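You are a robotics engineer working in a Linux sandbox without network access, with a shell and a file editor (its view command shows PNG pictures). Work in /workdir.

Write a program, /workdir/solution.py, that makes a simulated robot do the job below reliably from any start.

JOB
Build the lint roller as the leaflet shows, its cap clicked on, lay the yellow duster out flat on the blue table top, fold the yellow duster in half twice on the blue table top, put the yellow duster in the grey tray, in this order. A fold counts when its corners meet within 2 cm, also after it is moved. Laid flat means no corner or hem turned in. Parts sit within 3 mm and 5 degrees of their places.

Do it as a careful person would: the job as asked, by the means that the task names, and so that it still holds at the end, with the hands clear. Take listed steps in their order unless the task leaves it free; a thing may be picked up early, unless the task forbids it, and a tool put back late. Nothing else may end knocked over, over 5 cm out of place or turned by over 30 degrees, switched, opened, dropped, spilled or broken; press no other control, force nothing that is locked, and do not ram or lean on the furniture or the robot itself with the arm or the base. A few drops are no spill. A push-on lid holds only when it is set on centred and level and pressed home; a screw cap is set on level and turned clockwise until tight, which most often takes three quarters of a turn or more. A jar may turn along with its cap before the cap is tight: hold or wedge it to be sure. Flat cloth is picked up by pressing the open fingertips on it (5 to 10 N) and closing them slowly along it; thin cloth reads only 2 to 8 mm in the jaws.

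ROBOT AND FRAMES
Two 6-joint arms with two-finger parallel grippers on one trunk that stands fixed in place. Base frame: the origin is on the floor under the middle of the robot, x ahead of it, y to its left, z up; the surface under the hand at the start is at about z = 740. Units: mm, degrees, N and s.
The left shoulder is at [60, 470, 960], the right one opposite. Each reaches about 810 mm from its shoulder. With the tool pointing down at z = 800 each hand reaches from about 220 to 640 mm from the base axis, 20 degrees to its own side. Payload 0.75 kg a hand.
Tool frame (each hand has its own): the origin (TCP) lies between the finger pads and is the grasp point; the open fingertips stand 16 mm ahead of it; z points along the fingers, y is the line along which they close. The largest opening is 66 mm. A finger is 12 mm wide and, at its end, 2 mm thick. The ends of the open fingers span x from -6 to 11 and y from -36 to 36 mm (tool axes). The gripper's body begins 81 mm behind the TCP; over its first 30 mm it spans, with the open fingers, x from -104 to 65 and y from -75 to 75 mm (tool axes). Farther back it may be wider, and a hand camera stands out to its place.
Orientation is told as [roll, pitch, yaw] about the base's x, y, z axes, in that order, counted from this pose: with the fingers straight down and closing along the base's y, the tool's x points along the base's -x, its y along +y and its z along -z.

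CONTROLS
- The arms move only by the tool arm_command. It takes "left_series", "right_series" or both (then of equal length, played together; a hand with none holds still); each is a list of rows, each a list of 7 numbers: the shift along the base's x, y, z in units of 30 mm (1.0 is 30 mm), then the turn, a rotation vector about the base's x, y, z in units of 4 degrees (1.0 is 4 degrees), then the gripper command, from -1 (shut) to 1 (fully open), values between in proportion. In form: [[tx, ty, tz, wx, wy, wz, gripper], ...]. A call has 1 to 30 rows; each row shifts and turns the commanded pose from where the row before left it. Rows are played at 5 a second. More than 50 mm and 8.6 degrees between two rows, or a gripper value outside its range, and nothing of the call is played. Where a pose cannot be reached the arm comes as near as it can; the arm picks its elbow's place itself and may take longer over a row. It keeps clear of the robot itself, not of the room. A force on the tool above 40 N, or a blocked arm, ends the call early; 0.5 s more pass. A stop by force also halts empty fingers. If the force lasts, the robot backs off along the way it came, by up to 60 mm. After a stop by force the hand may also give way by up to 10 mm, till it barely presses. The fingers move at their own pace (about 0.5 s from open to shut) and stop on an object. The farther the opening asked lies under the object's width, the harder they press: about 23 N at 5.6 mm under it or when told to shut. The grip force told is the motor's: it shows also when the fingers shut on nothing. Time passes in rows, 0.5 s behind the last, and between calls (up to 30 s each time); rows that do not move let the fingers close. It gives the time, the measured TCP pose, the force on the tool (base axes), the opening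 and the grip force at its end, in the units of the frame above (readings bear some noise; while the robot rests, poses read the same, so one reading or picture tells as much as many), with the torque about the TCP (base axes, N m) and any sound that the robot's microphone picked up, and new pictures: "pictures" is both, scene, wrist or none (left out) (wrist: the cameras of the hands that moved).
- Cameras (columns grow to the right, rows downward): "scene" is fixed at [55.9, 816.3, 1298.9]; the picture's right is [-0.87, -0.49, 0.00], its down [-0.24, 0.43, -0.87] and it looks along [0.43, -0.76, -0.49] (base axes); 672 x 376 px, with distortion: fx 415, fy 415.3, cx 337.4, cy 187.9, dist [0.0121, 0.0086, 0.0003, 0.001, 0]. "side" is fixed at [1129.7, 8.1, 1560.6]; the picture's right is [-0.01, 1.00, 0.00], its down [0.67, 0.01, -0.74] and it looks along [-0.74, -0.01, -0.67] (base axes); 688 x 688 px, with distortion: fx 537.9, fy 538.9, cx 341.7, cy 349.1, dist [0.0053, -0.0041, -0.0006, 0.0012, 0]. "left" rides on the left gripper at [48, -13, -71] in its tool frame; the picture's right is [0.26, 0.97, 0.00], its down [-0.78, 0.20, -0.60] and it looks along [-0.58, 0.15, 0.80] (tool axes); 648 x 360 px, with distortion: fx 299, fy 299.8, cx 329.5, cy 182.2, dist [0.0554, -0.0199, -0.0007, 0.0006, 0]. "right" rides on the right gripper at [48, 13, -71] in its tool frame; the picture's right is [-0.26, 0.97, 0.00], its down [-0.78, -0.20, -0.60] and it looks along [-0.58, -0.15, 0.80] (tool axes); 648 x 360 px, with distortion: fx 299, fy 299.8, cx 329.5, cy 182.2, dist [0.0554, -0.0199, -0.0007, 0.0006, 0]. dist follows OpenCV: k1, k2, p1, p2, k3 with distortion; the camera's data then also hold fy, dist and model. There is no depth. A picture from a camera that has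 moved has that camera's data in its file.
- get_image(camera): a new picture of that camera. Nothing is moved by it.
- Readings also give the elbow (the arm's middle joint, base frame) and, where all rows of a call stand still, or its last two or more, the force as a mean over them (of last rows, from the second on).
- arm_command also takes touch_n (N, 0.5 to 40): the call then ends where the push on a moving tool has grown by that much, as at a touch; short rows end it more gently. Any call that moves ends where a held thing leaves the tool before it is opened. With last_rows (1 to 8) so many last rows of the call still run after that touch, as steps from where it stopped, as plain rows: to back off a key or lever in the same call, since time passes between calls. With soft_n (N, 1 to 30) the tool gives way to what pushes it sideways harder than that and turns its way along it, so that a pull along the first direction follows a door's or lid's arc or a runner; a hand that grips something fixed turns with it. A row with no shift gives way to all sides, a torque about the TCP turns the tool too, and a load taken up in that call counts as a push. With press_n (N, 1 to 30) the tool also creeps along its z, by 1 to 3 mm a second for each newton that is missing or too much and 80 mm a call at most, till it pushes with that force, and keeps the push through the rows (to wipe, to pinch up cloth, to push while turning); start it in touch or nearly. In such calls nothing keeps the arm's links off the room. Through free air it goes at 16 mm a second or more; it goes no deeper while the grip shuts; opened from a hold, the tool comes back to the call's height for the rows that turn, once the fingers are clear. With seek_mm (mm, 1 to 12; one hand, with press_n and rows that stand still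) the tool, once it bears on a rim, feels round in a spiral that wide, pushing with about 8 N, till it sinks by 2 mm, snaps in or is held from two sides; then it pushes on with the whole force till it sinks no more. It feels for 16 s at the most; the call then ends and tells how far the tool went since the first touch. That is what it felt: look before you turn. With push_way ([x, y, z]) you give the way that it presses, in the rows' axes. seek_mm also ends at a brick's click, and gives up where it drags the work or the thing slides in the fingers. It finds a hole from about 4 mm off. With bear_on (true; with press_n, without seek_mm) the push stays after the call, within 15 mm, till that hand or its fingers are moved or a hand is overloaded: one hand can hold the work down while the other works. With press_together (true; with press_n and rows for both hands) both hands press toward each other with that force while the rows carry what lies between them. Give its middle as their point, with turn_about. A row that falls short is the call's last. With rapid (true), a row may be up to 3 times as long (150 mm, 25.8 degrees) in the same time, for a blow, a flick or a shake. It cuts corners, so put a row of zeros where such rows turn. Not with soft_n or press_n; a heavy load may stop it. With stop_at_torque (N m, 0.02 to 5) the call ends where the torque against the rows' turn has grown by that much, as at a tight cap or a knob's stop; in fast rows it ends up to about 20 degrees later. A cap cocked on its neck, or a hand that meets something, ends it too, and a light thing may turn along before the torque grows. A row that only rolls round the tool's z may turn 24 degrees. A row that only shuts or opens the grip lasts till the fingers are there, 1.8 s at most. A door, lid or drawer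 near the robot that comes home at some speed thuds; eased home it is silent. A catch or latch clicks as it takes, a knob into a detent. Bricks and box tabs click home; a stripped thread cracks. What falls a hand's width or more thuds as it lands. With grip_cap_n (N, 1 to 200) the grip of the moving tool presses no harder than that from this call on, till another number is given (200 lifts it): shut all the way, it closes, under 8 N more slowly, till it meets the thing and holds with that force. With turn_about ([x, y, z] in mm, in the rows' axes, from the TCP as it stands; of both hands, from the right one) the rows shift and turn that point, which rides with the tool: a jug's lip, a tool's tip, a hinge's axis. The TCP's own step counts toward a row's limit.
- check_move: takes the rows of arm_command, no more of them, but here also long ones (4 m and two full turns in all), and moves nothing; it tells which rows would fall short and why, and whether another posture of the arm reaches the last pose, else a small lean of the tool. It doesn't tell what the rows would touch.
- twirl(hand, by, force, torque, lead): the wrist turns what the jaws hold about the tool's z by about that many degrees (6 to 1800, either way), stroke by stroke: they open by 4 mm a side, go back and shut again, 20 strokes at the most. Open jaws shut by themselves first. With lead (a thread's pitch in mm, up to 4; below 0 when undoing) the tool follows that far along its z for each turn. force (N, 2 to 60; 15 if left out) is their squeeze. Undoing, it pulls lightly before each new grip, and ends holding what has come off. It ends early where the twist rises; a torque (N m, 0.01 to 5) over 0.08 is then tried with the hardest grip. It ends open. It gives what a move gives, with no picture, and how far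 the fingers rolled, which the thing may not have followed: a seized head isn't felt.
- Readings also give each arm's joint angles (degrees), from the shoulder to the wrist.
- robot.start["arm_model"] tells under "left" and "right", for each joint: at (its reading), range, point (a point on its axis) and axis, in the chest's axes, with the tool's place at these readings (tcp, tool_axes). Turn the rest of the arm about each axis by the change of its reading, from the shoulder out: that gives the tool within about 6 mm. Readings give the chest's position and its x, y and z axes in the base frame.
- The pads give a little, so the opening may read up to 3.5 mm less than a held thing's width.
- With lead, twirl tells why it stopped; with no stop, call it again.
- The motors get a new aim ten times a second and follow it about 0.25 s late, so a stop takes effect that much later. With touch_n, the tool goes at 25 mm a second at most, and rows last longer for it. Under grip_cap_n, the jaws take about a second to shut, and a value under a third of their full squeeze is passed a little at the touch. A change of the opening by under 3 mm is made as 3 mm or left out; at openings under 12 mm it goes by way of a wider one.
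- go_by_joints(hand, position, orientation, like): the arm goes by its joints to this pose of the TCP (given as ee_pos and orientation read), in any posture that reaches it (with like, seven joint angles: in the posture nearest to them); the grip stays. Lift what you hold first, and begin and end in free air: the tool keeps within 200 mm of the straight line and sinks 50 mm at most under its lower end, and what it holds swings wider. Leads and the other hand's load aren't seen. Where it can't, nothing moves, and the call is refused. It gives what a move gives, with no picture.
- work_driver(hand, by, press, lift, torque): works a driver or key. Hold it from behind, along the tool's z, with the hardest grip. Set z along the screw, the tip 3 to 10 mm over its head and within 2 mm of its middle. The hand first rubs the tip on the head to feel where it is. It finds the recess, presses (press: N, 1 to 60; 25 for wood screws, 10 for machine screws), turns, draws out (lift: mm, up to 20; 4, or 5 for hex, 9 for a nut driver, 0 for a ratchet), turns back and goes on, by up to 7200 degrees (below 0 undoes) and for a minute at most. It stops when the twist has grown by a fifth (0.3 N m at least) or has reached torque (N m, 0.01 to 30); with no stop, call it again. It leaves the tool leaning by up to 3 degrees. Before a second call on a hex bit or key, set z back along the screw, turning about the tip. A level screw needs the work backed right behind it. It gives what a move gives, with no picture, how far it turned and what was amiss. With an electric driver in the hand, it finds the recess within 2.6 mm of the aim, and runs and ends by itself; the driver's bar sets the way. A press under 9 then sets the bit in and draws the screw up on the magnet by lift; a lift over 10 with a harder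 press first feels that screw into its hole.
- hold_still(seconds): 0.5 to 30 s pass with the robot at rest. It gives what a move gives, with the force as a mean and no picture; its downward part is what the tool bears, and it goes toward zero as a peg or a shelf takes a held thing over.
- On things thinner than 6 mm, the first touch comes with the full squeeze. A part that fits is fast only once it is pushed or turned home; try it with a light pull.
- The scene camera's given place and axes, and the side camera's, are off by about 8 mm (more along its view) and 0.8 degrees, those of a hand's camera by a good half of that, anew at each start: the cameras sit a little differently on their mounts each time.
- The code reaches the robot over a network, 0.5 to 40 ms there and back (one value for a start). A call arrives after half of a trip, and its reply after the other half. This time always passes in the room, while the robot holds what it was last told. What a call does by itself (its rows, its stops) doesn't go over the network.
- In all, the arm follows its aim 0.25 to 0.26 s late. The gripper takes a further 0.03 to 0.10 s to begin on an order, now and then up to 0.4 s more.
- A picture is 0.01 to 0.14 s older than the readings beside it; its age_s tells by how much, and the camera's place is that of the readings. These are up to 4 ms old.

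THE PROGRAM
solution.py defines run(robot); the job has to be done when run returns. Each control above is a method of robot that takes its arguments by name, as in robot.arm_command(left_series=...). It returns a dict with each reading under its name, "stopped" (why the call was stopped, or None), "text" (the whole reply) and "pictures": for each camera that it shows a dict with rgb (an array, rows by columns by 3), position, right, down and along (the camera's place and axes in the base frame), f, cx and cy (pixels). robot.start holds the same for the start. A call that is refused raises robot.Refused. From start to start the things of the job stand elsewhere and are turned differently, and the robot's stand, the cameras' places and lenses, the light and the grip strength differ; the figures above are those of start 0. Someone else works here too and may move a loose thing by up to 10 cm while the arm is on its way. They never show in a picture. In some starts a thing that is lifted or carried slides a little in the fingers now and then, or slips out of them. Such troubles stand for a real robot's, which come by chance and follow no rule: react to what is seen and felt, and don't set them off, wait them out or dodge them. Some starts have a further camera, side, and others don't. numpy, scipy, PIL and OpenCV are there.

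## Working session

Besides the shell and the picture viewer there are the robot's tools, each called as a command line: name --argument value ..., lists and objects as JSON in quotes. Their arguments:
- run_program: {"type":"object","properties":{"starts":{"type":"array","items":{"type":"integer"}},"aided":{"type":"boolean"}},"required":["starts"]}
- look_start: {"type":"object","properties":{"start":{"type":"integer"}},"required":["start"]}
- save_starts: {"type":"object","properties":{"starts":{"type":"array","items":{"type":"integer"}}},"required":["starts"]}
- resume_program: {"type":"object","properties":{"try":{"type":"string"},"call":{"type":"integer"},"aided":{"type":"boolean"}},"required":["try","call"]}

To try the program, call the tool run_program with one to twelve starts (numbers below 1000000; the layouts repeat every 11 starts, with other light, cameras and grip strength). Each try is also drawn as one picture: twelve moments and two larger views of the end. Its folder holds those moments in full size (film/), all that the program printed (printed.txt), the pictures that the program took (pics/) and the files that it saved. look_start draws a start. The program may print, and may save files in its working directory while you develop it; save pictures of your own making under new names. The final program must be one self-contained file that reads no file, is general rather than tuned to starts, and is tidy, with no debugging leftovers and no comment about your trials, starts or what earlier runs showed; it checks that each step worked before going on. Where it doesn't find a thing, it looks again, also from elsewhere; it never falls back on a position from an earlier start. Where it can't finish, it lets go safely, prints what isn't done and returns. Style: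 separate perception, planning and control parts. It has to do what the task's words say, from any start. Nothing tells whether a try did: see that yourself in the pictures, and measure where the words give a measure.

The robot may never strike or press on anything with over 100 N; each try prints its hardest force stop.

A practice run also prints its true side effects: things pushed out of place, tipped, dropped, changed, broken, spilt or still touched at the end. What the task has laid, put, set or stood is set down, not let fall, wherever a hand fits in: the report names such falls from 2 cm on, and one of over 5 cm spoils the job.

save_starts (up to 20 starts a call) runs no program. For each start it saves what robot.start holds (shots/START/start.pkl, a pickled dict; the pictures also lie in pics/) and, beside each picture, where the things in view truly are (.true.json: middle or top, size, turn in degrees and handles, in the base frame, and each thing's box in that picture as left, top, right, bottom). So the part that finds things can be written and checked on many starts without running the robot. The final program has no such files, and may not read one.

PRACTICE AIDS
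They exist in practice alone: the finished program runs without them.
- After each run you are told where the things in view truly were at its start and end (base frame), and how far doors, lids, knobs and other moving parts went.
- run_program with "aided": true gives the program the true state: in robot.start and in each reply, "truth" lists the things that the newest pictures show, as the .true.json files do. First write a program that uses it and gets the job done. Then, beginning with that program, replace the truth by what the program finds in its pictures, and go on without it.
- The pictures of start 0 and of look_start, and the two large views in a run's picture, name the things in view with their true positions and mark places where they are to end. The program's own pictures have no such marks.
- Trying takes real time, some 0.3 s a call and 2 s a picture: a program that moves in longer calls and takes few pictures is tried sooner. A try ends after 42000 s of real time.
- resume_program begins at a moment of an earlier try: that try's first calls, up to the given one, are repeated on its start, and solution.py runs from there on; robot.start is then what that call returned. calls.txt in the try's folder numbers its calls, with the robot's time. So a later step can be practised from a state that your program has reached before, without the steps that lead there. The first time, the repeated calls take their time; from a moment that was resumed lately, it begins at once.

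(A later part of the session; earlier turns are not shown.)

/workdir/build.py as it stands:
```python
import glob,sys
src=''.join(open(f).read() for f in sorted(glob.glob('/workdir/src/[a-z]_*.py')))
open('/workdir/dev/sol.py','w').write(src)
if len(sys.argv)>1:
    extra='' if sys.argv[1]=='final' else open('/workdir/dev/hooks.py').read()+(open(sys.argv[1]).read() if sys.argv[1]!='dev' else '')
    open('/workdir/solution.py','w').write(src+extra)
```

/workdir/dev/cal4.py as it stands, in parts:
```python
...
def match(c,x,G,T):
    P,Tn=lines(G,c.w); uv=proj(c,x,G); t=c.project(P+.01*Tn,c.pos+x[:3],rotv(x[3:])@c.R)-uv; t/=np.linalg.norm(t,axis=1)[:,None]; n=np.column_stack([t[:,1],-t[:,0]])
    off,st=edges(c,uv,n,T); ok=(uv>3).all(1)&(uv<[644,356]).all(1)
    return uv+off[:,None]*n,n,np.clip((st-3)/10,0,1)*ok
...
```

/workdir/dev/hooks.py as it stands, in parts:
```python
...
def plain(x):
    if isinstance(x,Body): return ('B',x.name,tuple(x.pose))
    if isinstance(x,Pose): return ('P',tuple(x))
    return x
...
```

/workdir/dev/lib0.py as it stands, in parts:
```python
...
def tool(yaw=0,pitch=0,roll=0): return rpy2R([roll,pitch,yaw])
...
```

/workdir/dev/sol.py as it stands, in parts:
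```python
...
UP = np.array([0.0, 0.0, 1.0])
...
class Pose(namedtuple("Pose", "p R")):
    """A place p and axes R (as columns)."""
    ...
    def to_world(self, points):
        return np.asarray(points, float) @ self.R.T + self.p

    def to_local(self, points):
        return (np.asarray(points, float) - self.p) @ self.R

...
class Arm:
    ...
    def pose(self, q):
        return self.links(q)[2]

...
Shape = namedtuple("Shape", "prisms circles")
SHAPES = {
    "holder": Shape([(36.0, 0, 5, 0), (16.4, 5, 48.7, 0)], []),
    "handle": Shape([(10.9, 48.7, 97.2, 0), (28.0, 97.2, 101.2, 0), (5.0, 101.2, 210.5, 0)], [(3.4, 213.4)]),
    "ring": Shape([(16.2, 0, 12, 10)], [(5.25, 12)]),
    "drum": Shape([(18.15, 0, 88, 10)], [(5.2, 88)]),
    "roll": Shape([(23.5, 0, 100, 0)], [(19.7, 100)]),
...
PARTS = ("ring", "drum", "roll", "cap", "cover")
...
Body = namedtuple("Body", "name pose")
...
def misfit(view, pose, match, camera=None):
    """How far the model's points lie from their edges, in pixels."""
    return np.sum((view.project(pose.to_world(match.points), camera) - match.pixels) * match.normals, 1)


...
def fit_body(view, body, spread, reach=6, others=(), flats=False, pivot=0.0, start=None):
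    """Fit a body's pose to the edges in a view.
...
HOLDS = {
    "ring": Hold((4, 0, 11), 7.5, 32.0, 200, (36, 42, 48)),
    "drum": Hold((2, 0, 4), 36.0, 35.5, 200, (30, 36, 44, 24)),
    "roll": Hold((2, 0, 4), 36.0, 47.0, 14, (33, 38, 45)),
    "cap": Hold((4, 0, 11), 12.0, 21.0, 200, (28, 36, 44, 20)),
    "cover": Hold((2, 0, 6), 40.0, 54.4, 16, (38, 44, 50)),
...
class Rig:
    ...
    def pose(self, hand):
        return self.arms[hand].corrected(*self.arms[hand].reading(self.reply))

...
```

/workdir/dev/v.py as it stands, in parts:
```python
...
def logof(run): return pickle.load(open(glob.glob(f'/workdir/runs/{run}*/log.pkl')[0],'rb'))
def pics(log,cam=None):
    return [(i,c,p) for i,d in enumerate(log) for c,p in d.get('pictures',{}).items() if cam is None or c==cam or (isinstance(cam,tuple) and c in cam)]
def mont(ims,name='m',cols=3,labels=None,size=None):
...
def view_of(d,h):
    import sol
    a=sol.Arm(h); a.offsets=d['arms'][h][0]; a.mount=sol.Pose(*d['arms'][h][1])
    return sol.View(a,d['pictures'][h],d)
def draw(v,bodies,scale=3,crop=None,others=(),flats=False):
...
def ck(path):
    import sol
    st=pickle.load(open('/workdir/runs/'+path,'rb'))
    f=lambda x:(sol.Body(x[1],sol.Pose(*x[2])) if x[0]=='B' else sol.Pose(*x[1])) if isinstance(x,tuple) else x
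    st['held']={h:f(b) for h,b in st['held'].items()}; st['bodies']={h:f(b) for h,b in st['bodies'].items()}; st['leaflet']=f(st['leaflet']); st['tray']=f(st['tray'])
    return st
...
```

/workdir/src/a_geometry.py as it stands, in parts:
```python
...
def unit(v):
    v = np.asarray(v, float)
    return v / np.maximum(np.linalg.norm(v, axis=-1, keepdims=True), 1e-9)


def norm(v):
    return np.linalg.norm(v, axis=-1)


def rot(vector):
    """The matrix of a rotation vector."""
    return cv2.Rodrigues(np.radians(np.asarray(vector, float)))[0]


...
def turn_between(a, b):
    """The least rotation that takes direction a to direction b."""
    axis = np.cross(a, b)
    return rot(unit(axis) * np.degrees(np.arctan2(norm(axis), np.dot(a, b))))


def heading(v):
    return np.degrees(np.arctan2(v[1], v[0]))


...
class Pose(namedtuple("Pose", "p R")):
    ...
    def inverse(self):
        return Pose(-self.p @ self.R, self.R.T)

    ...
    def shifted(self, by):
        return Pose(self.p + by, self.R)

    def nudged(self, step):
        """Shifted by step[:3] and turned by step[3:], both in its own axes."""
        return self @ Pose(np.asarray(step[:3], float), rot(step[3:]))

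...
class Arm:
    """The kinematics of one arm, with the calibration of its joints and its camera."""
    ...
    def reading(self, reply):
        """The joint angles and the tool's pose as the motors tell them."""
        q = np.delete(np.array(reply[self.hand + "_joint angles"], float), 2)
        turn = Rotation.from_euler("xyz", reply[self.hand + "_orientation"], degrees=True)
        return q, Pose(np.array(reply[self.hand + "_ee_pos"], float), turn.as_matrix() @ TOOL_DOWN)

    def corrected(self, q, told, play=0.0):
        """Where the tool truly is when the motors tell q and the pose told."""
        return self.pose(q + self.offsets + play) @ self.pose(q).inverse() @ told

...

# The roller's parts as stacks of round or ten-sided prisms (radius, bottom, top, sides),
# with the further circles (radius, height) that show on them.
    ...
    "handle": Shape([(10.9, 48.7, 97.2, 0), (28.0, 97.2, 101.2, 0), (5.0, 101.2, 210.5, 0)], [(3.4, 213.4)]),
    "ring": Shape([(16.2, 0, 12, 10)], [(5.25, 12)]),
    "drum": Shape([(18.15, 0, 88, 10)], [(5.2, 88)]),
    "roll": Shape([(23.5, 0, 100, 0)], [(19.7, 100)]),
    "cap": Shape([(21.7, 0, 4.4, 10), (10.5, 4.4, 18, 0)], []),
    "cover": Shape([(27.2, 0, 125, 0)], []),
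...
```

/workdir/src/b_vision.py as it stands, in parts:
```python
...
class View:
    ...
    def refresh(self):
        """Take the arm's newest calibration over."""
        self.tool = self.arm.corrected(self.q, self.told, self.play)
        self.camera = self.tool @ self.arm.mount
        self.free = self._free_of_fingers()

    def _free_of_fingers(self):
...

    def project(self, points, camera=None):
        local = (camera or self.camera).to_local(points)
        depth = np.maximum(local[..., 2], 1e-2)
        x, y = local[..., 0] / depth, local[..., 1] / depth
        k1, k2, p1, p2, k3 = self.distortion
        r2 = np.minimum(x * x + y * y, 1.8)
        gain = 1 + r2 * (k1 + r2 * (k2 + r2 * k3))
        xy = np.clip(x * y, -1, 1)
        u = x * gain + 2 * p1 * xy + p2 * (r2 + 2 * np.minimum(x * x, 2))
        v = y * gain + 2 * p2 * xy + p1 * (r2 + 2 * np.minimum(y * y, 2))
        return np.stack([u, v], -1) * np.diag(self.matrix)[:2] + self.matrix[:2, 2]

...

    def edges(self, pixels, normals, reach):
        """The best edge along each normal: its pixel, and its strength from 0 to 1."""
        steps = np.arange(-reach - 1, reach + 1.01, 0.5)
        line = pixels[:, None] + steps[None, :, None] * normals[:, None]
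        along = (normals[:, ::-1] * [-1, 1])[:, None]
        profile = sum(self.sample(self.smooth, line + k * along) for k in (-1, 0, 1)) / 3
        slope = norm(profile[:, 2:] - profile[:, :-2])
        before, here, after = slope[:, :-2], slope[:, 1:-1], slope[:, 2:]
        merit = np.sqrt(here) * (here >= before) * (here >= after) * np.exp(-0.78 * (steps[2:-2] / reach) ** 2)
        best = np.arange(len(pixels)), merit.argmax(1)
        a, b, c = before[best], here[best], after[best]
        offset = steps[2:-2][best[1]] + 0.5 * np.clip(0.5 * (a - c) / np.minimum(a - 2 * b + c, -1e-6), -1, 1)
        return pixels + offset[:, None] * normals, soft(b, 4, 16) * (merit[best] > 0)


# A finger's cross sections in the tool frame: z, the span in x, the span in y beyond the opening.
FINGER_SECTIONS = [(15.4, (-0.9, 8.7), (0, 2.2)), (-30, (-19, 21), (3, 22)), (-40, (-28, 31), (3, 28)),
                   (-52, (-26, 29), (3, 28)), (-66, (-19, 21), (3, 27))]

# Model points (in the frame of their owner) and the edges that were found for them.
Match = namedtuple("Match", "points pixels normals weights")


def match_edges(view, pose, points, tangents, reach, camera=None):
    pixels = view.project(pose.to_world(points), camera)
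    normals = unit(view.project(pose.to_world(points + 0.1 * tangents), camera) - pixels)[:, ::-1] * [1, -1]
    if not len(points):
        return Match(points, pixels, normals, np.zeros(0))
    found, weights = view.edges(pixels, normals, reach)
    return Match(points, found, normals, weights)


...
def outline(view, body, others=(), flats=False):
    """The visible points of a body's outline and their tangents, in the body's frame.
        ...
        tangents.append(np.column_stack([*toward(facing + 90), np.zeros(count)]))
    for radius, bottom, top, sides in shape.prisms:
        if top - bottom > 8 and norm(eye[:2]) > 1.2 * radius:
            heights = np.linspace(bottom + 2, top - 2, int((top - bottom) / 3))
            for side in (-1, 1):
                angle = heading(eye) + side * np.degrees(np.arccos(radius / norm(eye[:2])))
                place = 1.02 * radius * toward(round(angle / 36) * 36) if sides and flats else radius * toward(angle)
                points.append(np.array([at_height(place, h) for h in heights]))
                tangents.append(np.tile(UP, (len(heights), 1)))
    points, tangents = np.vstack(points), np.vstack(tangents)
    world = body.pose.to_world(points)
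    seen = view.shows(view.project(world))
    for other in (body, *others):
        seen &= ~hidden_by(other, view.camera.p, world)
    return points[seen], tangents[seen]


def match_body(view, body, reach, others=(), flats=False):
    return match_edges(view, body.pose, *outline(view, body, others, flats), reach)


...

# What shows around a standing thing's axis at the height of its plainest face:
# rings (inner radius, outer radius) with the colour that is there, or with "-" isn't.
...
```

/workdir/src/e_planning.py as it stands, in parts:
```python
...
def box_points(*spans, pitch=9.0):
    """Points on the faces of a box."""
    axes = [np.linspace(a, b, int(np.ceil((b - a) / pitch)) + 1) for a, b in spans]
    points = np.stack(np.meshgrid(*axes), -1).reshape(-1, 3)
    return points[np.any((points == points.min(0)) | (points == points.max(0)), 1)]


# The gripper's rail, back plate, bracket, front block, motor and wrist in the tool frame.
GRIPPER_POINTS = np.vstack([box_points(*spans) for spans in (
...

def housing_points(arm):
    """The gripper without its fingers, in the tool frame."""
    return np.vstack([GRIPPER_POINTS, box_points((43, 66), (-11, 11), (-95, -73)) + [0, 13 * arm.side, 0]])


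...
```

View /workdir/view/m.png

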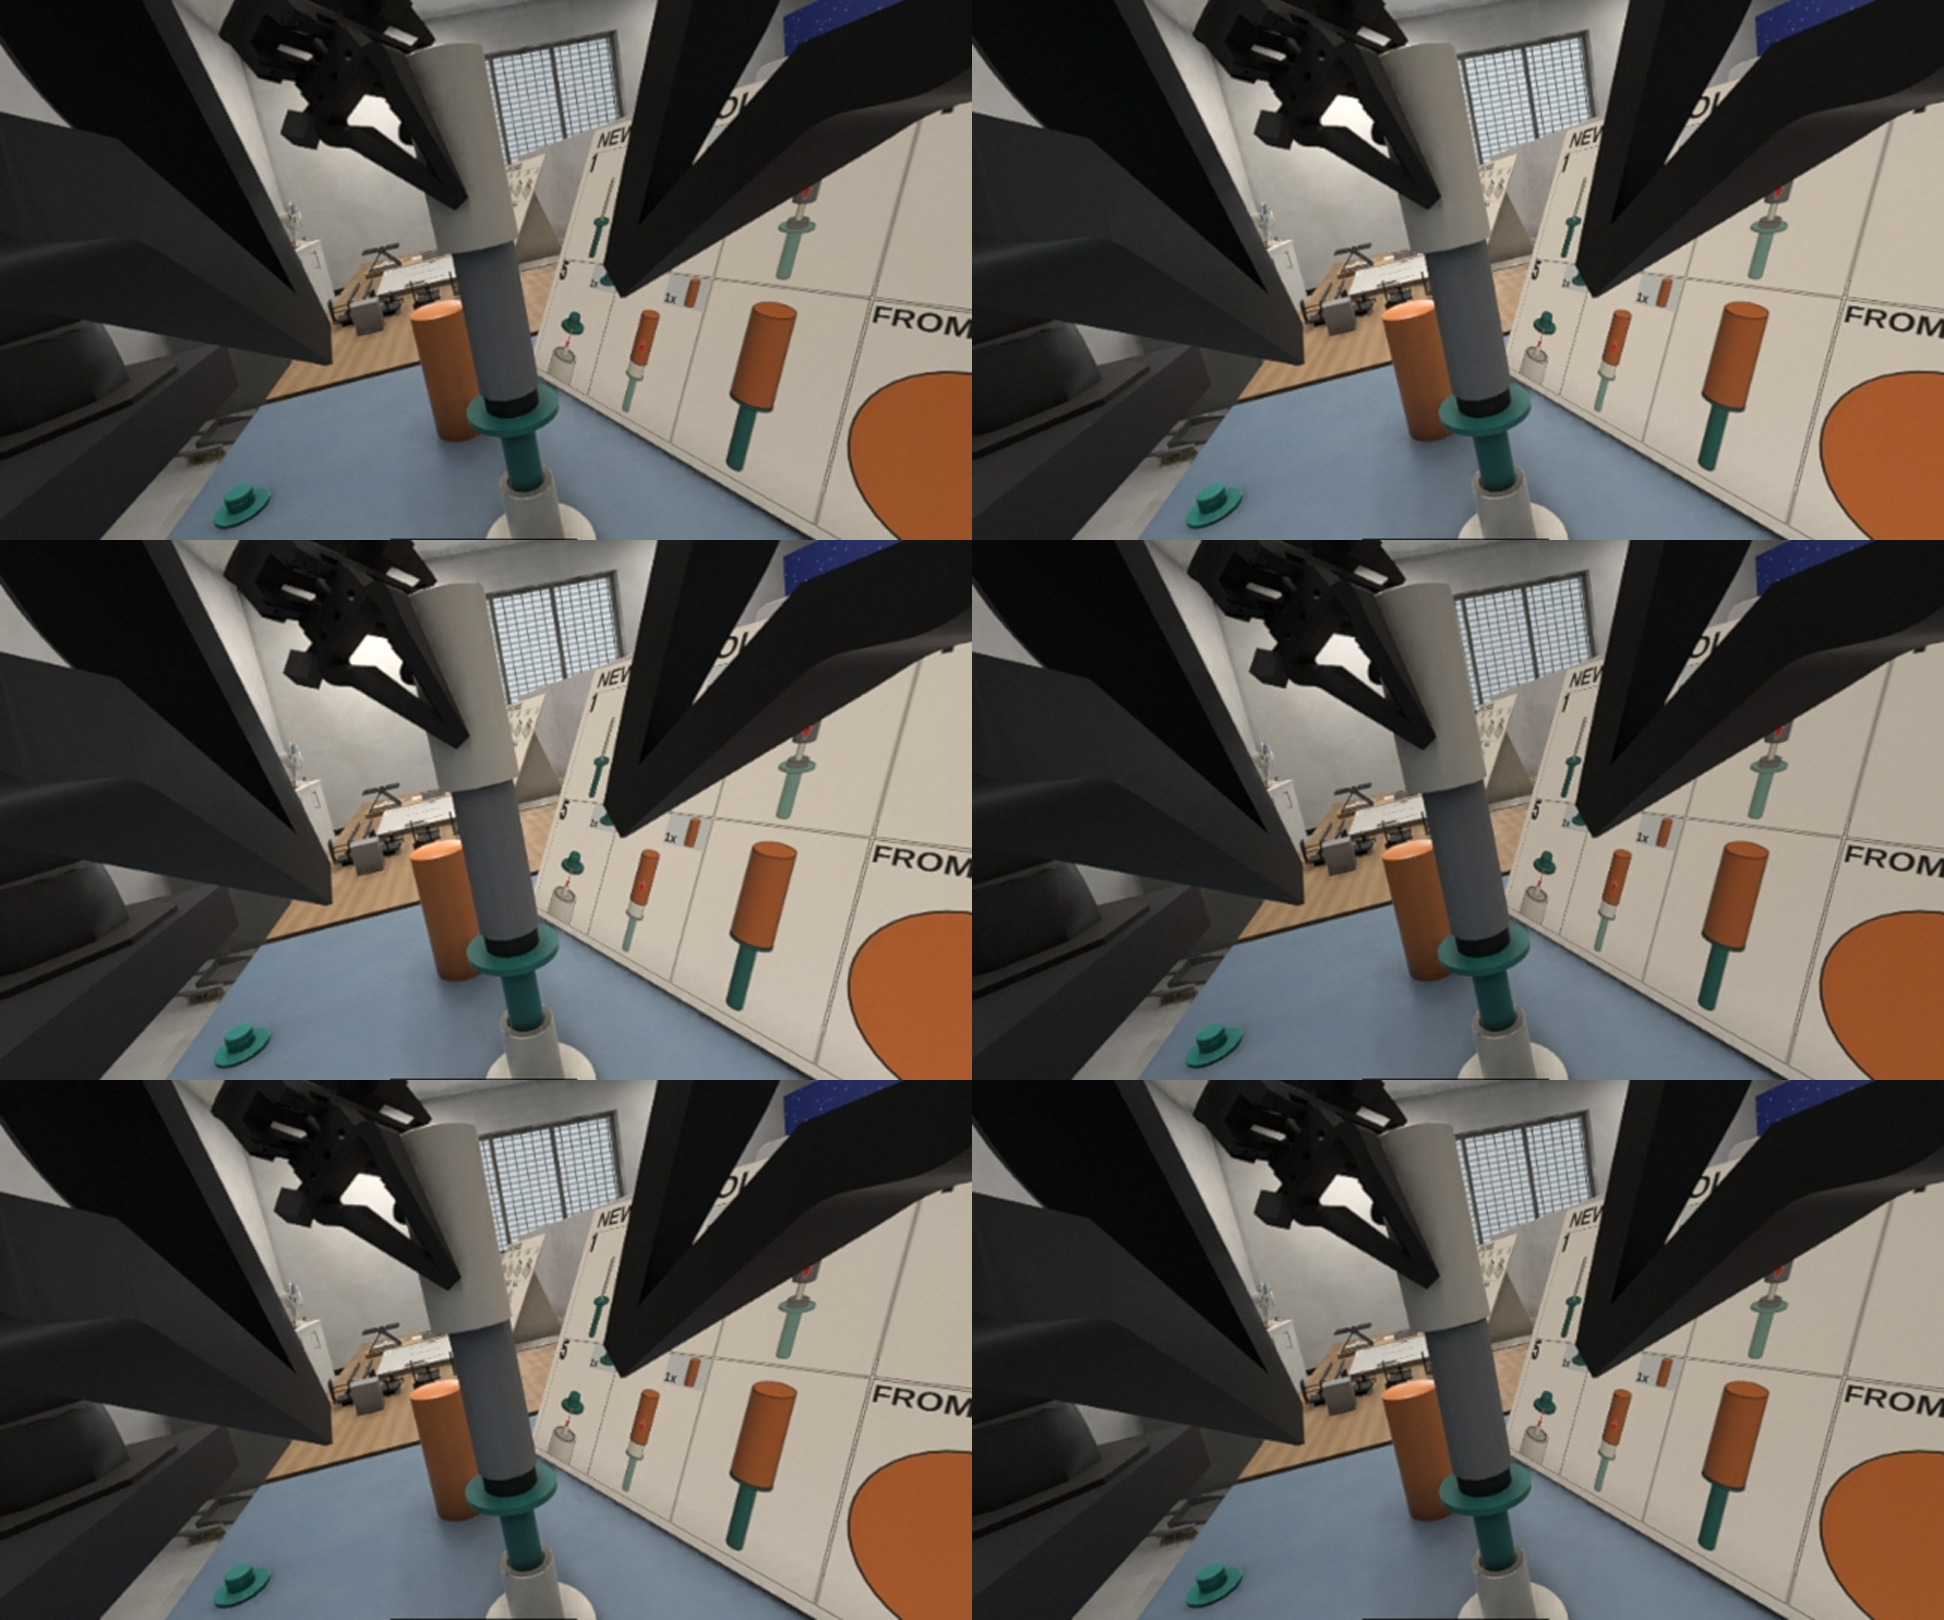

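```bash
cd /workdir/dev && cat > t9.py <<'E'
from v import *; import sol; from sol import *
from scipy.optimize import minimize
np.set_printoptions(precision=2)
data={'cap':[],'ring':[]}
for run in ('012_start0','012_start2','012_start5'):
    L=logof(run); sv=ck(f'{run}/ck_survey.pkl'); k=0
    for d in L:
        name=PARTS[min(k,4)]
        if 'left' in d.get('pictures',{}) and name in data and 'arms' in d:
            v=view_of(d,'left'); t=d['tag']
            if t.endswith('reach_for/look/play'): data[name].append((v,sv['bodies'][name].pose,(3,3,3,.3,.3,1)))
            elif t.endswith('arrive/look/play') or (t.endswith('line_up/look/play') and len(data[name])%2): data[name].append((v,Pose(v.tool.to_world((4,0,12))-HOLDS[name].height*UP,np.eye(3)),(3,3,3,3,3,1)))
            elif t.endswith('put_on/look/play'): data[name].append((v,ck(f'{run}/ck_{name}.pkl')['bodies'][name].pose,(3,3,3,.5,.5,1)))
        if d['tag'].endswith('put_on/look/play'): k+=1
def shape(name,x):
    if name=='ring': return Shape([(16.35,x[0],12-x[1],0)],[(x[2],12)])
    return Shape([(22,x[0],x[1],0),(x[2],x[1],18-x[3],0)],[])
for name,x in (('ring',[.5,.5,5.3]),('cap',[.3,3,10.5,.7])):
    SHAPES[name]=shape(name,x)
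    D=[]
    for v,p,s in data[name]:
        f=fit_body(v,Body(name,p),s,8)
        if f.quality>.5: D.append((v,f.body.pose,s))
    def cost(x,show=False):
        SHAPES[name]=shape(name,x); c=[]
        for v,p,s in D:
            f=fit_body(v,Body(name,p),s,3); e=misfit(v,f.body.pose,f.match); w=f.match.weights
            c.append(np.sum(w*np.log1p((e/.5)**2))/w.sum())
            if show: print(round(f.quality,2),round(c[-1],2),s[3],f.body.pose.R[:2,2]*57.3,v.tool.to_local(f.body.pose.p+HOLDS[name].height*UP))
        return np.mean(c)
    r=minimize(cost,x,method='Powell',options=dict(maxfev=120,xtol=.05,ftol=.01)); print(name,len(D),r.x,r.fun,cost(x)); cost(r.x,True)
E
time python3 t9.py
```

```text
ring 11 [ 0.66  0.42 -0.2 ] 0.16835742593947922 0.39653865333265303
0.86 0.18 0.3 [0.15 0.14] [ 2.4   8.75 89.93]
0.81 0.06 3 [ 1.01 -3.15] [ 3.38  0.49 10.89]
0.81 0.22 0.5 [-0.4   0.06] [-3.34 -0.75 76.6 ]
0.85 0.25 0.3 [-0.24 -0.02] [ 1.27 -2.31 82.85]
0.8 0.14 3 [-1.05  0.7 ] [ 5.46 -0.14  9.22]
0.79 0.13 3 [-0.74 -0.34] [5.49 0.01 9.19]
0.67 0.18 0.5 [0.06 0.  ] [ 46.8   -3.38 128.02]
0.85 0.18 0.3 [0.17 0.12] [ 5.77  2.87 85.9 ]
0.75 0.16 3 [ 1.4  -2.24] [ 4.47  0.43 10.13]
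0.75 0.1 3 [ 0.34 -0.52] [ 4.36  0.16 10.23]
0.75 0.24 0.5 [-0.29 -0.09] [ 4.4   5.   84.89]
cap 11 [ 0.33  3.   10.48  0.78] 0.5290961550846577 0.5421372984513341
0.77 0.52 0.3 [-0.14 -0.07] [ 7.44  4.28 83.53]
0.57 0.75 3 [-4.86 -0.25] [2.87 0.31 9.77]
0.84 0.43 0.5 [0.1 0.2] [-7.99  1.88 71.6 ]
0.85 0.45 0.3 [0.15 0.2 ] [ 0.39 -5.22 89.02]
0.58 0.34 3 [0.83 1.73] [ 4.77 -0.32 10.14]
0.55 0.36 3 [-2.95  0.12] [ 4.31  0.34 10.29]
0.76 0.9 0.5 [-0.25  0.15] [ 1.21 -0.7  67.37]
0.56 0.41 0.3 [-0.12  0.06] [ 7.68  3.2  92.5 ]
0.53 0.72 3 [-4.35  0.55] [3.96 0.24 9.84]
0.55 0.3 3 [-2.46  0.97] [ 3.06  0.18 10.25]
0.84 0.64 0.5 [0.02 0.24] [-6.83  1.   72.29]
real	0m44.810s
user	0m41.595s
sys	0m0.297s
```

```bash
cd /workdir/dev && sed -i 's/^    r=minimize.*$/    for y in ([[.6,.45,h] for h in (5,5.3,5.5,5.7,6)] if name=="ring" else [[.3,3,10.5,.8],[.3,3,11,1],[.3,3,10.2,.6],[.3,2.6,10.5,.8],[0,3,10.5,.8],[.6,3,10.5,.8],[.3,3.4,10.5,.8]]): print(y,round(cost(y),3))/' t9.py && python3 t9.py
```

```text
[0.6, 0.45, 5] 0.407
[0.6, 0.45, 5.3] 0.383
[0.6, 0.45, 5.5] 0.312
[0.6, 0.45, 5.7] 0.269
[0.6, 0.45, 6] 0.338
[0.3, 3, 10.5, 0.8] 0.537
[0.3, 3, 11, 1] 0.627
[0.3, 3, 10.2, 0.6] 0.566
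[0.3, 2.6, 10.5, 0.8] 0.617
[0, 3, 10.5, 0.8] 0.546
[0.6, 3, 10.5, 0.8] 0.576
[0.3, 3.4, 10.5, 0.8] 0.576
```

```bash
cd /workdir && python3 - <<'E'
import re
p='src/a_geometry.py'; s=open(p).read()
s=s.replace('''    "ring": Shape([(16.2, 0, 12, 10)], [(5.25, 12)]),''','''    "ring": Shape([(16.35, 0.6, 11.55, 0)], [(5.7, 12)]),''')
s=s.replace('''    "cap": Shape([(21.7, 0, 4.4, 10), (10.5, 4.4, 18, 0)], []),''','''    "cap": Shape([(22.0, 0.3, 3, 0), (10.5, 3, 17.2, 0)], []),''')
s=s.replace('''# The roller's parts as stacks''','''# A finger's cross sections in the tool frame: z, the span in x, the span in y beyond the opening.
FINGER_SECTIONS = [(15.4, (-0.9, 8.7), (0, 2.2)), (-30, (-19, 21), (3, 22)), (-40, (-28, 31), (3, 28)),
                   (-52, (-26, 29), (3, 28)), (-66, (-19, 21), (3, 27))]
# The spans of the gripper's rail, back plate, bracket, front block, motor and wrist in the tool frame.
GRIPPER_BOXES = [((-17, 17), (-75, 75), (-100, -76)), ((-35, 33), (-75, 75), (-101, -98)),
                 ((-38, -20), (-13, 13), (-135, -87)), ((-115, -58), (-24, 24), (-138, -97)),
                 ((-35, 15), (-22, 22), (-135, -100)), ((-33, 33), (-33, 33), (-225, -135))]


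def finger_blocks(opening):
    """The corners of the convex pieces of both fingers, in the tool frame."""
    return [np.array([[x, side * (opening / 2 + y), z] for z, xs, ys in pair for x in xs for y in ys])
            for side in (-1, 1) for pair in zip(FINGER_SECTIONS, FINGER_SECTIONS[1:])]


# The roller's parts as stacks''')
open(p,'w').write(s)

p='src/b_vision.py'; s=open(p).read()
a=s.index('        self.free = self._free_of_fingers()'); b=s.index('    def project(self')
s=s[:a]+'''        self.free = np.zeros(self.rgb.shape[:2], bool)
        self.free[4:-3, 3:-3] = True
        self.mask_fingers(self.tool, self.opening)

    def mask_fingers(self, tool, opening):
        """Leave out the pixels that a hand's fingers cover."""
        mask = np.zeros(self.free.shape, np.uint8)
        for block in finger_blocks(opening):
            corners = np.clip(self.project(tool.to_world(block)), -4e3, 4e3)
            cv2.fillConvexPoly(mask, cv2.convexHull(corners.astype(np.int32)), 1)
        self.free &= cv2.dilate(mask, np.ones((7, 7), np.uint8)) == 0

'''+s[b:]
a=s.index("# A finger's cross sections"); b=s.index('# Model points (in the frame')
s=s[:a]+s[b:]
a=s.index('def match_body('); b=s.index('# What shows around a standing')
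s=s[:a]+'''def swollen(points, by):
    """A body's points, moved away from its axis."""
    return points + by * unit(points * [1, 1, 0])


def match_body(view, body, reach, others=(), flats=False, swell=0.0):
    points, tangents = outline(view, body, others, flats)
    return match_edges(view, body.pose, swollen(points, swell), tangents, reach)._replace(points=points)


# A fitted body, the share of its outline that was found, and the edges that were matched.
Fit = namedtuple("Fit", "body quality match")


def fit_body(view, body, spread, reach=6, others=(), flats=False, pivot=0.0, start=np.zeros(6), swell=0.01):
    """Fit a body's pose to the edges in a view.

    spread tells how far it may be off (shifts and turns in its own axes, about the point at the
    height pivot on its axis) and swell how far its radius may be; start is a first guess of the step.
    """
    lift = Pose(pivot * UP, np.eye(3))
    centre, spread, step = body.pose @ lift, np.r_[spread, swell], np.r_[start, 0.0]

    def moved(step):
        return centre.nudged(step[:6]) @ lift.inverse()

    def errors(step):
        return misfit(view, moved(step), match._replace(points=swollen(match.points, step[6])))

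    for width in np.maximum(reach * np.array([1, 0.7, 0.45, 0, 0]), 2.0):
        match = match_body(view, Body(body.name, moved(step)), width, others, flats, step[6])
        if len(match.points) < 12:
            return Fit(body, 0.0, match)
        for _ in range(3):
            error = errors(step)
            slope = np.column_stack([(errors(step + 0.01 * e) - error) / 0.01 for e in np.eye(7)])
            weight = match.weights / (1 + (3.5 * error / width) ** 2) / (0.6 * width) ** 2
            step = step - np.linalg.solve(slope.T @ (weight[:, None] * slope) + np.diag(spread ** -2.0),
                                          slope.T @ (weight * error) + step / spread ** 2)
    slack = 0.6 + 150 / norm(moved(step).to_world(match.points) - view.camera.p).mean()
    found = match.weights * (np.abs(errors(step)) < min(slack, 1.6))
    LAST[:]=step
    return Fit(Body(body.name, moved(step)), float(found.mean()), match)
LAST=np.zeros(7)


'''+s[b:]
open(p,'w').write(s)

p='src/e_planning.py'; s=open(p).read()
a=s.index("# The gripper's rail"); b=s.index('def housing_points')
s=s[:a]+'''GRIPPER_POINTS = np.vstack([box_points(*spans) for spans in GRIPPER_BOXES])


def finger_points(opening):
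    rings = [np.stack([block, (block + block[[2, 3, 0, 1, 6, 7, 4, 5]]) / 2]) for block in finger_blocks(opening)]
    return np.vstack([np.linspace(ring[:, :4], ring[:, 4:], 6).reshape(-1, 3) for ring in rings])


'''+s[b:]
open(p,'w').write(s)
E
python3 build.py && cd dev && cat > t10.py <<'E'
from v import *; import sol; from sol import *
np.set_printoptions(precision=2)
L=logof('015_start0'); st=ck('015_start0/ck_hover.pkl'); B=st['bodies']; held=st['held']['left']
ims=[]
for i,c,p in pics(L,'right')[:30:3]:
    d=L[i]
    if 'arms' not in d: continue
    v=view_of(d,'right'); la=Arm('left'); la.offsets=d['arms']['left'][0]; tool=la.corrected(*la.reading(d)); v.mask_fingers(tool,d['left_grip_width'])
    part=Body('roll',tool@held.pose); az=heading(tool.R[:,1])-90; part=Body('roll',Pose(part.pose.p,turn_between(UP,part.pose.R[:,2])@rot([0,0,az])))
    h=fit_body(v,Body('handle',B['stand'].pose),(3,3,3,.4,.4,1),8,[B['ring'],B['drum'],part],pivot=100)
    off=h.body.pose.to_world(200*UP)-B['stand'].pose.to_world(200*UP)
    g=fit_body(v,Body('drum',B['drum'].pose.shifted(off)),(1,1,.5,.5,.5,1),4,[part],pivot=88,swell=.5); gs=LAST.copy()
    f=fit_body(v,Body('roll',part.pose.shifted(off)),(4,.3,3,.3,3,1),8,pivot=36,swell=1)
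    print(d['n'],'handle',round(h.quality,2),len(h.match.points),off,'drum',round(g.quality,2),gs,'roll',round(f.quality,2),LAST)
    ims.append(draw(v,[h.body,g.body,f.body],3,(240,0,420,360)))
mont(ims[:4],cols=4)
E
python3 t10.py
```

```text
215 handle 0.9 106 [ 4.92 -1.75  0.24] drum 0.89 [ 0.5   0.53  0.32  0.26  0.55 -0.    0.11] roll 0.72 [-4.2   0.04  4.15 -0.04  1.04  0.    1.06]
278 handle 0.84 106 [ 4.47 -2.05  0.09] drum 0.9 [ 0.48  0.58  0.35  0.24  0.44 -0.    0.12] roll 0.67 [-3.31  0.01  4.36 -0.03  1.37  0.    1.23]
338 handle 0.86 107 [ 3.63 -2.02  0.27] drum 0.91 [ 0.27  0.57  0.33  0.19  0.24 -0.    0.12] roll 0.62 [-2.79  0.02  4.47 -0.04  0.76  0.    1.13]
403 handle 0.85 107 [ 3.22 -1.77  0.55] drum 0.9 [ 0.11  0.57  0.31  0.15  0.02 -0.    0.05] roll 0.6 [-1.97  0.04  3.6  -0.04  2.96  0.01  0.4 ]
```

View /workdir/view/m.png

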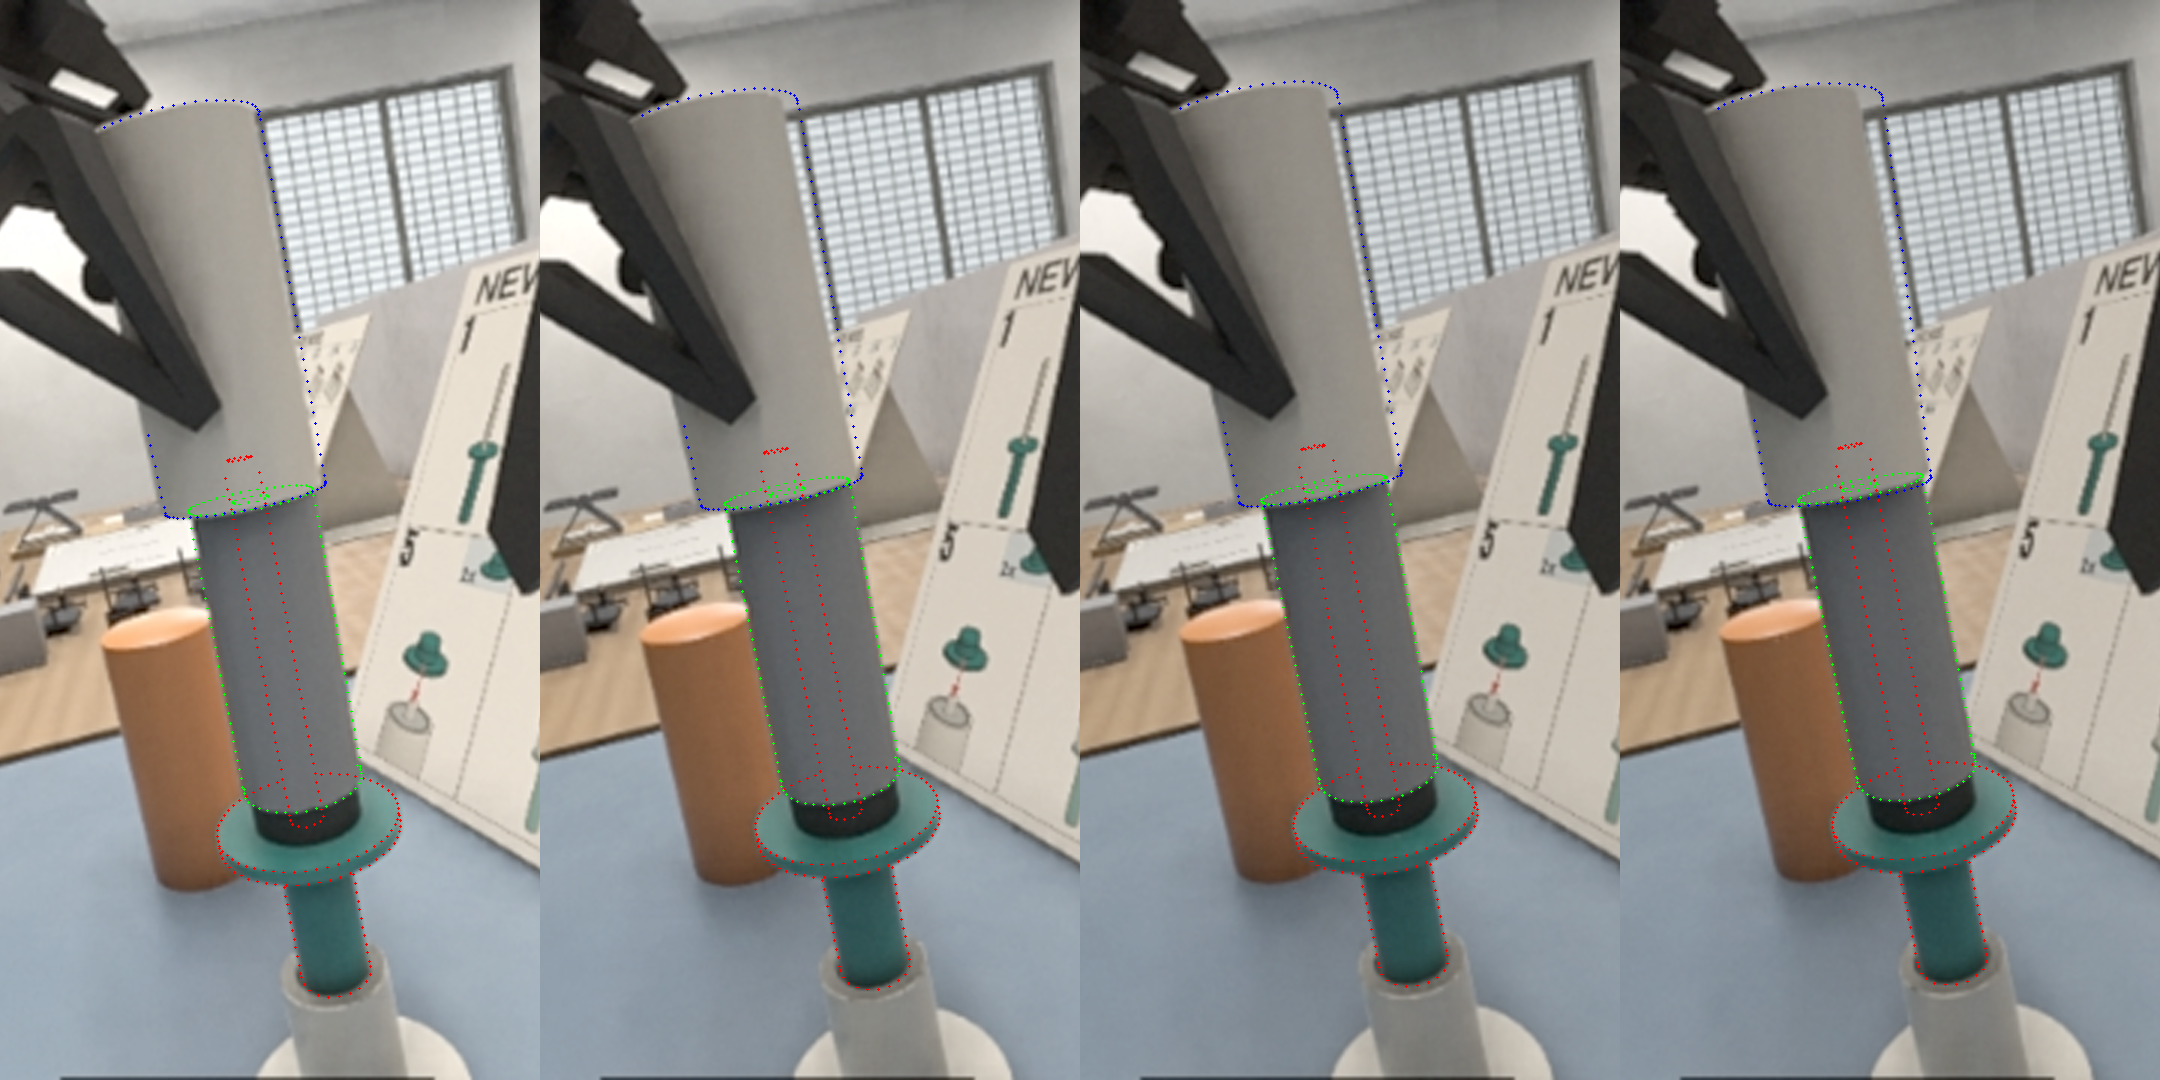

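```bash
cd /workdir && python3 - <<'E'
p='src/b_vision.py'; s=open(p).read()
s=s.replace('''    def edges(self, pixels, normals, reach):
        """The best edge along each normal: its pixel, and its strength from 0 to 1."""''','''    def edges(self, pixels, normals, reach, plain):
        """The best edge along each normal: its pixel, and its strength from 0 to 1.

        Where plain is set, the surface behind the normal is even, so the first edge from there counts most.
        """''')
s=s.replace('''        best = np.arange(len(pixels)), merit.argmax(1)
''','''        passed = np.maximum.accumulate(np.pad(slope, ((0, 0), (4, 0)))[:, :merit.shape[1]], 1)
        best = np.arange(len(pixels)), (merit / (1 + plain[:, None] * (passed / 15) ** 2)).argmax(1)
''')
s=s.replace('''    found, weights = view.edges(pixels, normals, reach)
''','''    found, weights = view.edges(pixels, normals, reach, (np.abs(tangents[:, 2]) > 0.99) & (norm(points[:, :2]) > 12))
''')
s=s.replace("tangents.append(np.tile(UP, (len(heights), 1)))","tangents.append(np.tile(side * UP, (len(heights), 1)))")
open(p,'w').write(s)
E
python3 build.py && cd dev && python3 t10.py && cat >> t10.py <<'E'
p,t=outline(v,f.body); m=np.abs(t[:,2])>.99; px=v.project(f.body.pose.to_world(p[m])); n=unit(v.project(f.body.pose.to_world(p[m]+.1*t[m]))-px)[:,::-1]*[1,-1]
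print(np.sign(np.sum(n*(px-v.project(f.body.pose.to_world(p[m]*[0,0,1]))),1)))
E
python3 t10.py | tail -1
```

```text
215 handle 0.9 106 [ 4.92 -1.74  0.23] drum 0.88 [ 0.49  0.51  0.31  0.24  0.54 -0.    0.12] roll 0.49 [ 0.31  0.01  3.04 -0.03  2.83  0.01  0.91]
278 handle 0.85 106 [ 4.49 -2.01  0.07] drum 0.9 [ 0.47  0.59  0.35  0.24  0.44 -0.    0.12] roll 0.4 [ 3.57  0.03  3.45 -0.02  0.88  0.    0.55]
338 handle 0.86 107 [ 3.61 -2.03  0.27] drum 0.91 [ 0.29  0.57  0.33  0.19  0.24 -0.    0.12] roll 0.4 [ 2.7   0.04  3.44 -0.03  1.97  0.01  0.46]
403 handle 0.85 107 [ 3.23 -1.75  0.54] drum 0.86 [ 0.01  0.58  0.32  0.15 -0.05 -0.    0.09] roll 0.42 [ 1.15  0.    4.04 -0.04  5.18  0.02  1.58]
[-1. -1. -1. -1. -1. -1. -1. -1. -1. -1. -1. -1. -1. -1. -1. -1. -1. -1. -1. -1. -1. -1. -1. -1. -1. -1. -1. -1. -1. -1. -1. -1. -1. -1. -1. -1. -1. -1. -1.]
```

```bash
cd /workdir && sed -i 's/np.tile(side \* UP, (len(heights), 1))/np.tile(-side * UP, (len(heights), 1))/' src/b_vision.py && python3 build.py && cd dev && python3 t10.py
```

```text
215 handle 0.9 106 [ 4.92 -1.76  0.25] drum 0.89 [ 0.5   0.53  0.32  0.26  0.55 -0.    0.12] roll 0.95 [-5.51  0.02  4.01 -0.02  1.22  0.    0.03]
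278 handle 0.85 106 [ 4.49 -2.04  0.09] drum 0.9 [ 0.47  0.59  0.35  0.24  0.44 -0.    0.12] roll 0.92 [-5.65 -0.06  4.07  0.01 -0.39  0.   -0.1 ]
338 handle 0.86 107 [ 3.62 -2.03  0.27] drum 0.91 [ 0.28  0.57  0.33  0.19  0.24 -0.    0.12] roll 0.88 [-4.84 -0.    4.21 -0.01 -0.5  -0.   -0.16]
403 handle 0.85 107 [ 3.23 -1.76  0.55] drum 0.9 [ 0.1   0.57  0.31  0.15  0.02 -0.    0.06] roll 0.86 [-3.98  0.06  3.81 -0.03 -0.29 -0.   -0.01]
[1. 1. 1. 1. 1. 1. 1. 1. 1. 1. 1. 1. 1. 1. 1. 1. 1. 1. 1. 1. 1. 1. 1. 1. 1. 1. 1. 1. 1. 1. 1. 1. 1. 1. 1. 1. 1. 1. 1. 1. 1.]
```

```bash
cd /workdir && cat dev/t5.py; grep -h "placing" runs/012*/out.txt | cut -d' ' -f4- | tr '\n' ';'
```

```text
from v import *; from sol import *; import json,time
NAMES={'lint roller handle':'stand','bearing ring':'ring','roller drum':'drum','fresh lint roll':'roll','roller end cap':'cap','roller cover':'cover'}
for s in range(11):
    T={t['name']:t for k in list(range(s,20,11)) for f in glob.glob(f'/workdir/shots/{k}/pics/*.true.json') for t in json.load(open(f))['things']}
    sc=Scene(); sc.bodies={n:Body(n,upright(T[k]['centre'])) for k,n in NAMES.items() if k in T}
    if 'leaflet' in T:
        R=rot([0,0,T['leaflet']['yaw']+90]); sc.leaflet=Pose(at_height(T['leaflet']['centre'],740)-93*R[:,0],R)
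    arm=Arm('left'); out=[]; t0=time.time()
    for n in PARTS:
        if n not in sc.bodies: continue
        r,g=plan_grasp(sc,arm,sc.bodies[n]); held=Body(n,g.inverse()@sc.bodies.pop(n).pose)
        r2,az=plan_placing(sc,arm,held); sc.bodies[n]=Body(n,on_stand(sc,SEATS[n].home))
        out.append(f"{n} {r:.0f} az{wrap(heading(g.R[:,2])-arm.outward(g.p)):.0f} l{np.degrees(np.arccos(-g.R[2,2])):.0f} | {r2:.0f} az{az-arm.outward(sc.bodies['stand'].pose.p):.0f}")
    print(s,'; '.join(out),round(time.time()-t0))
placing 30 6;placing 36 -30;placing 34 -30;placing 38 -30;placing 30 -66;placing 29 9;placing 38 -27;placing 37 -27;placing 38 -27;placing 34 -27;placing 29 9;placing 38 -27;placing 30 -63;placing 38 -27;placing 29 9;
```

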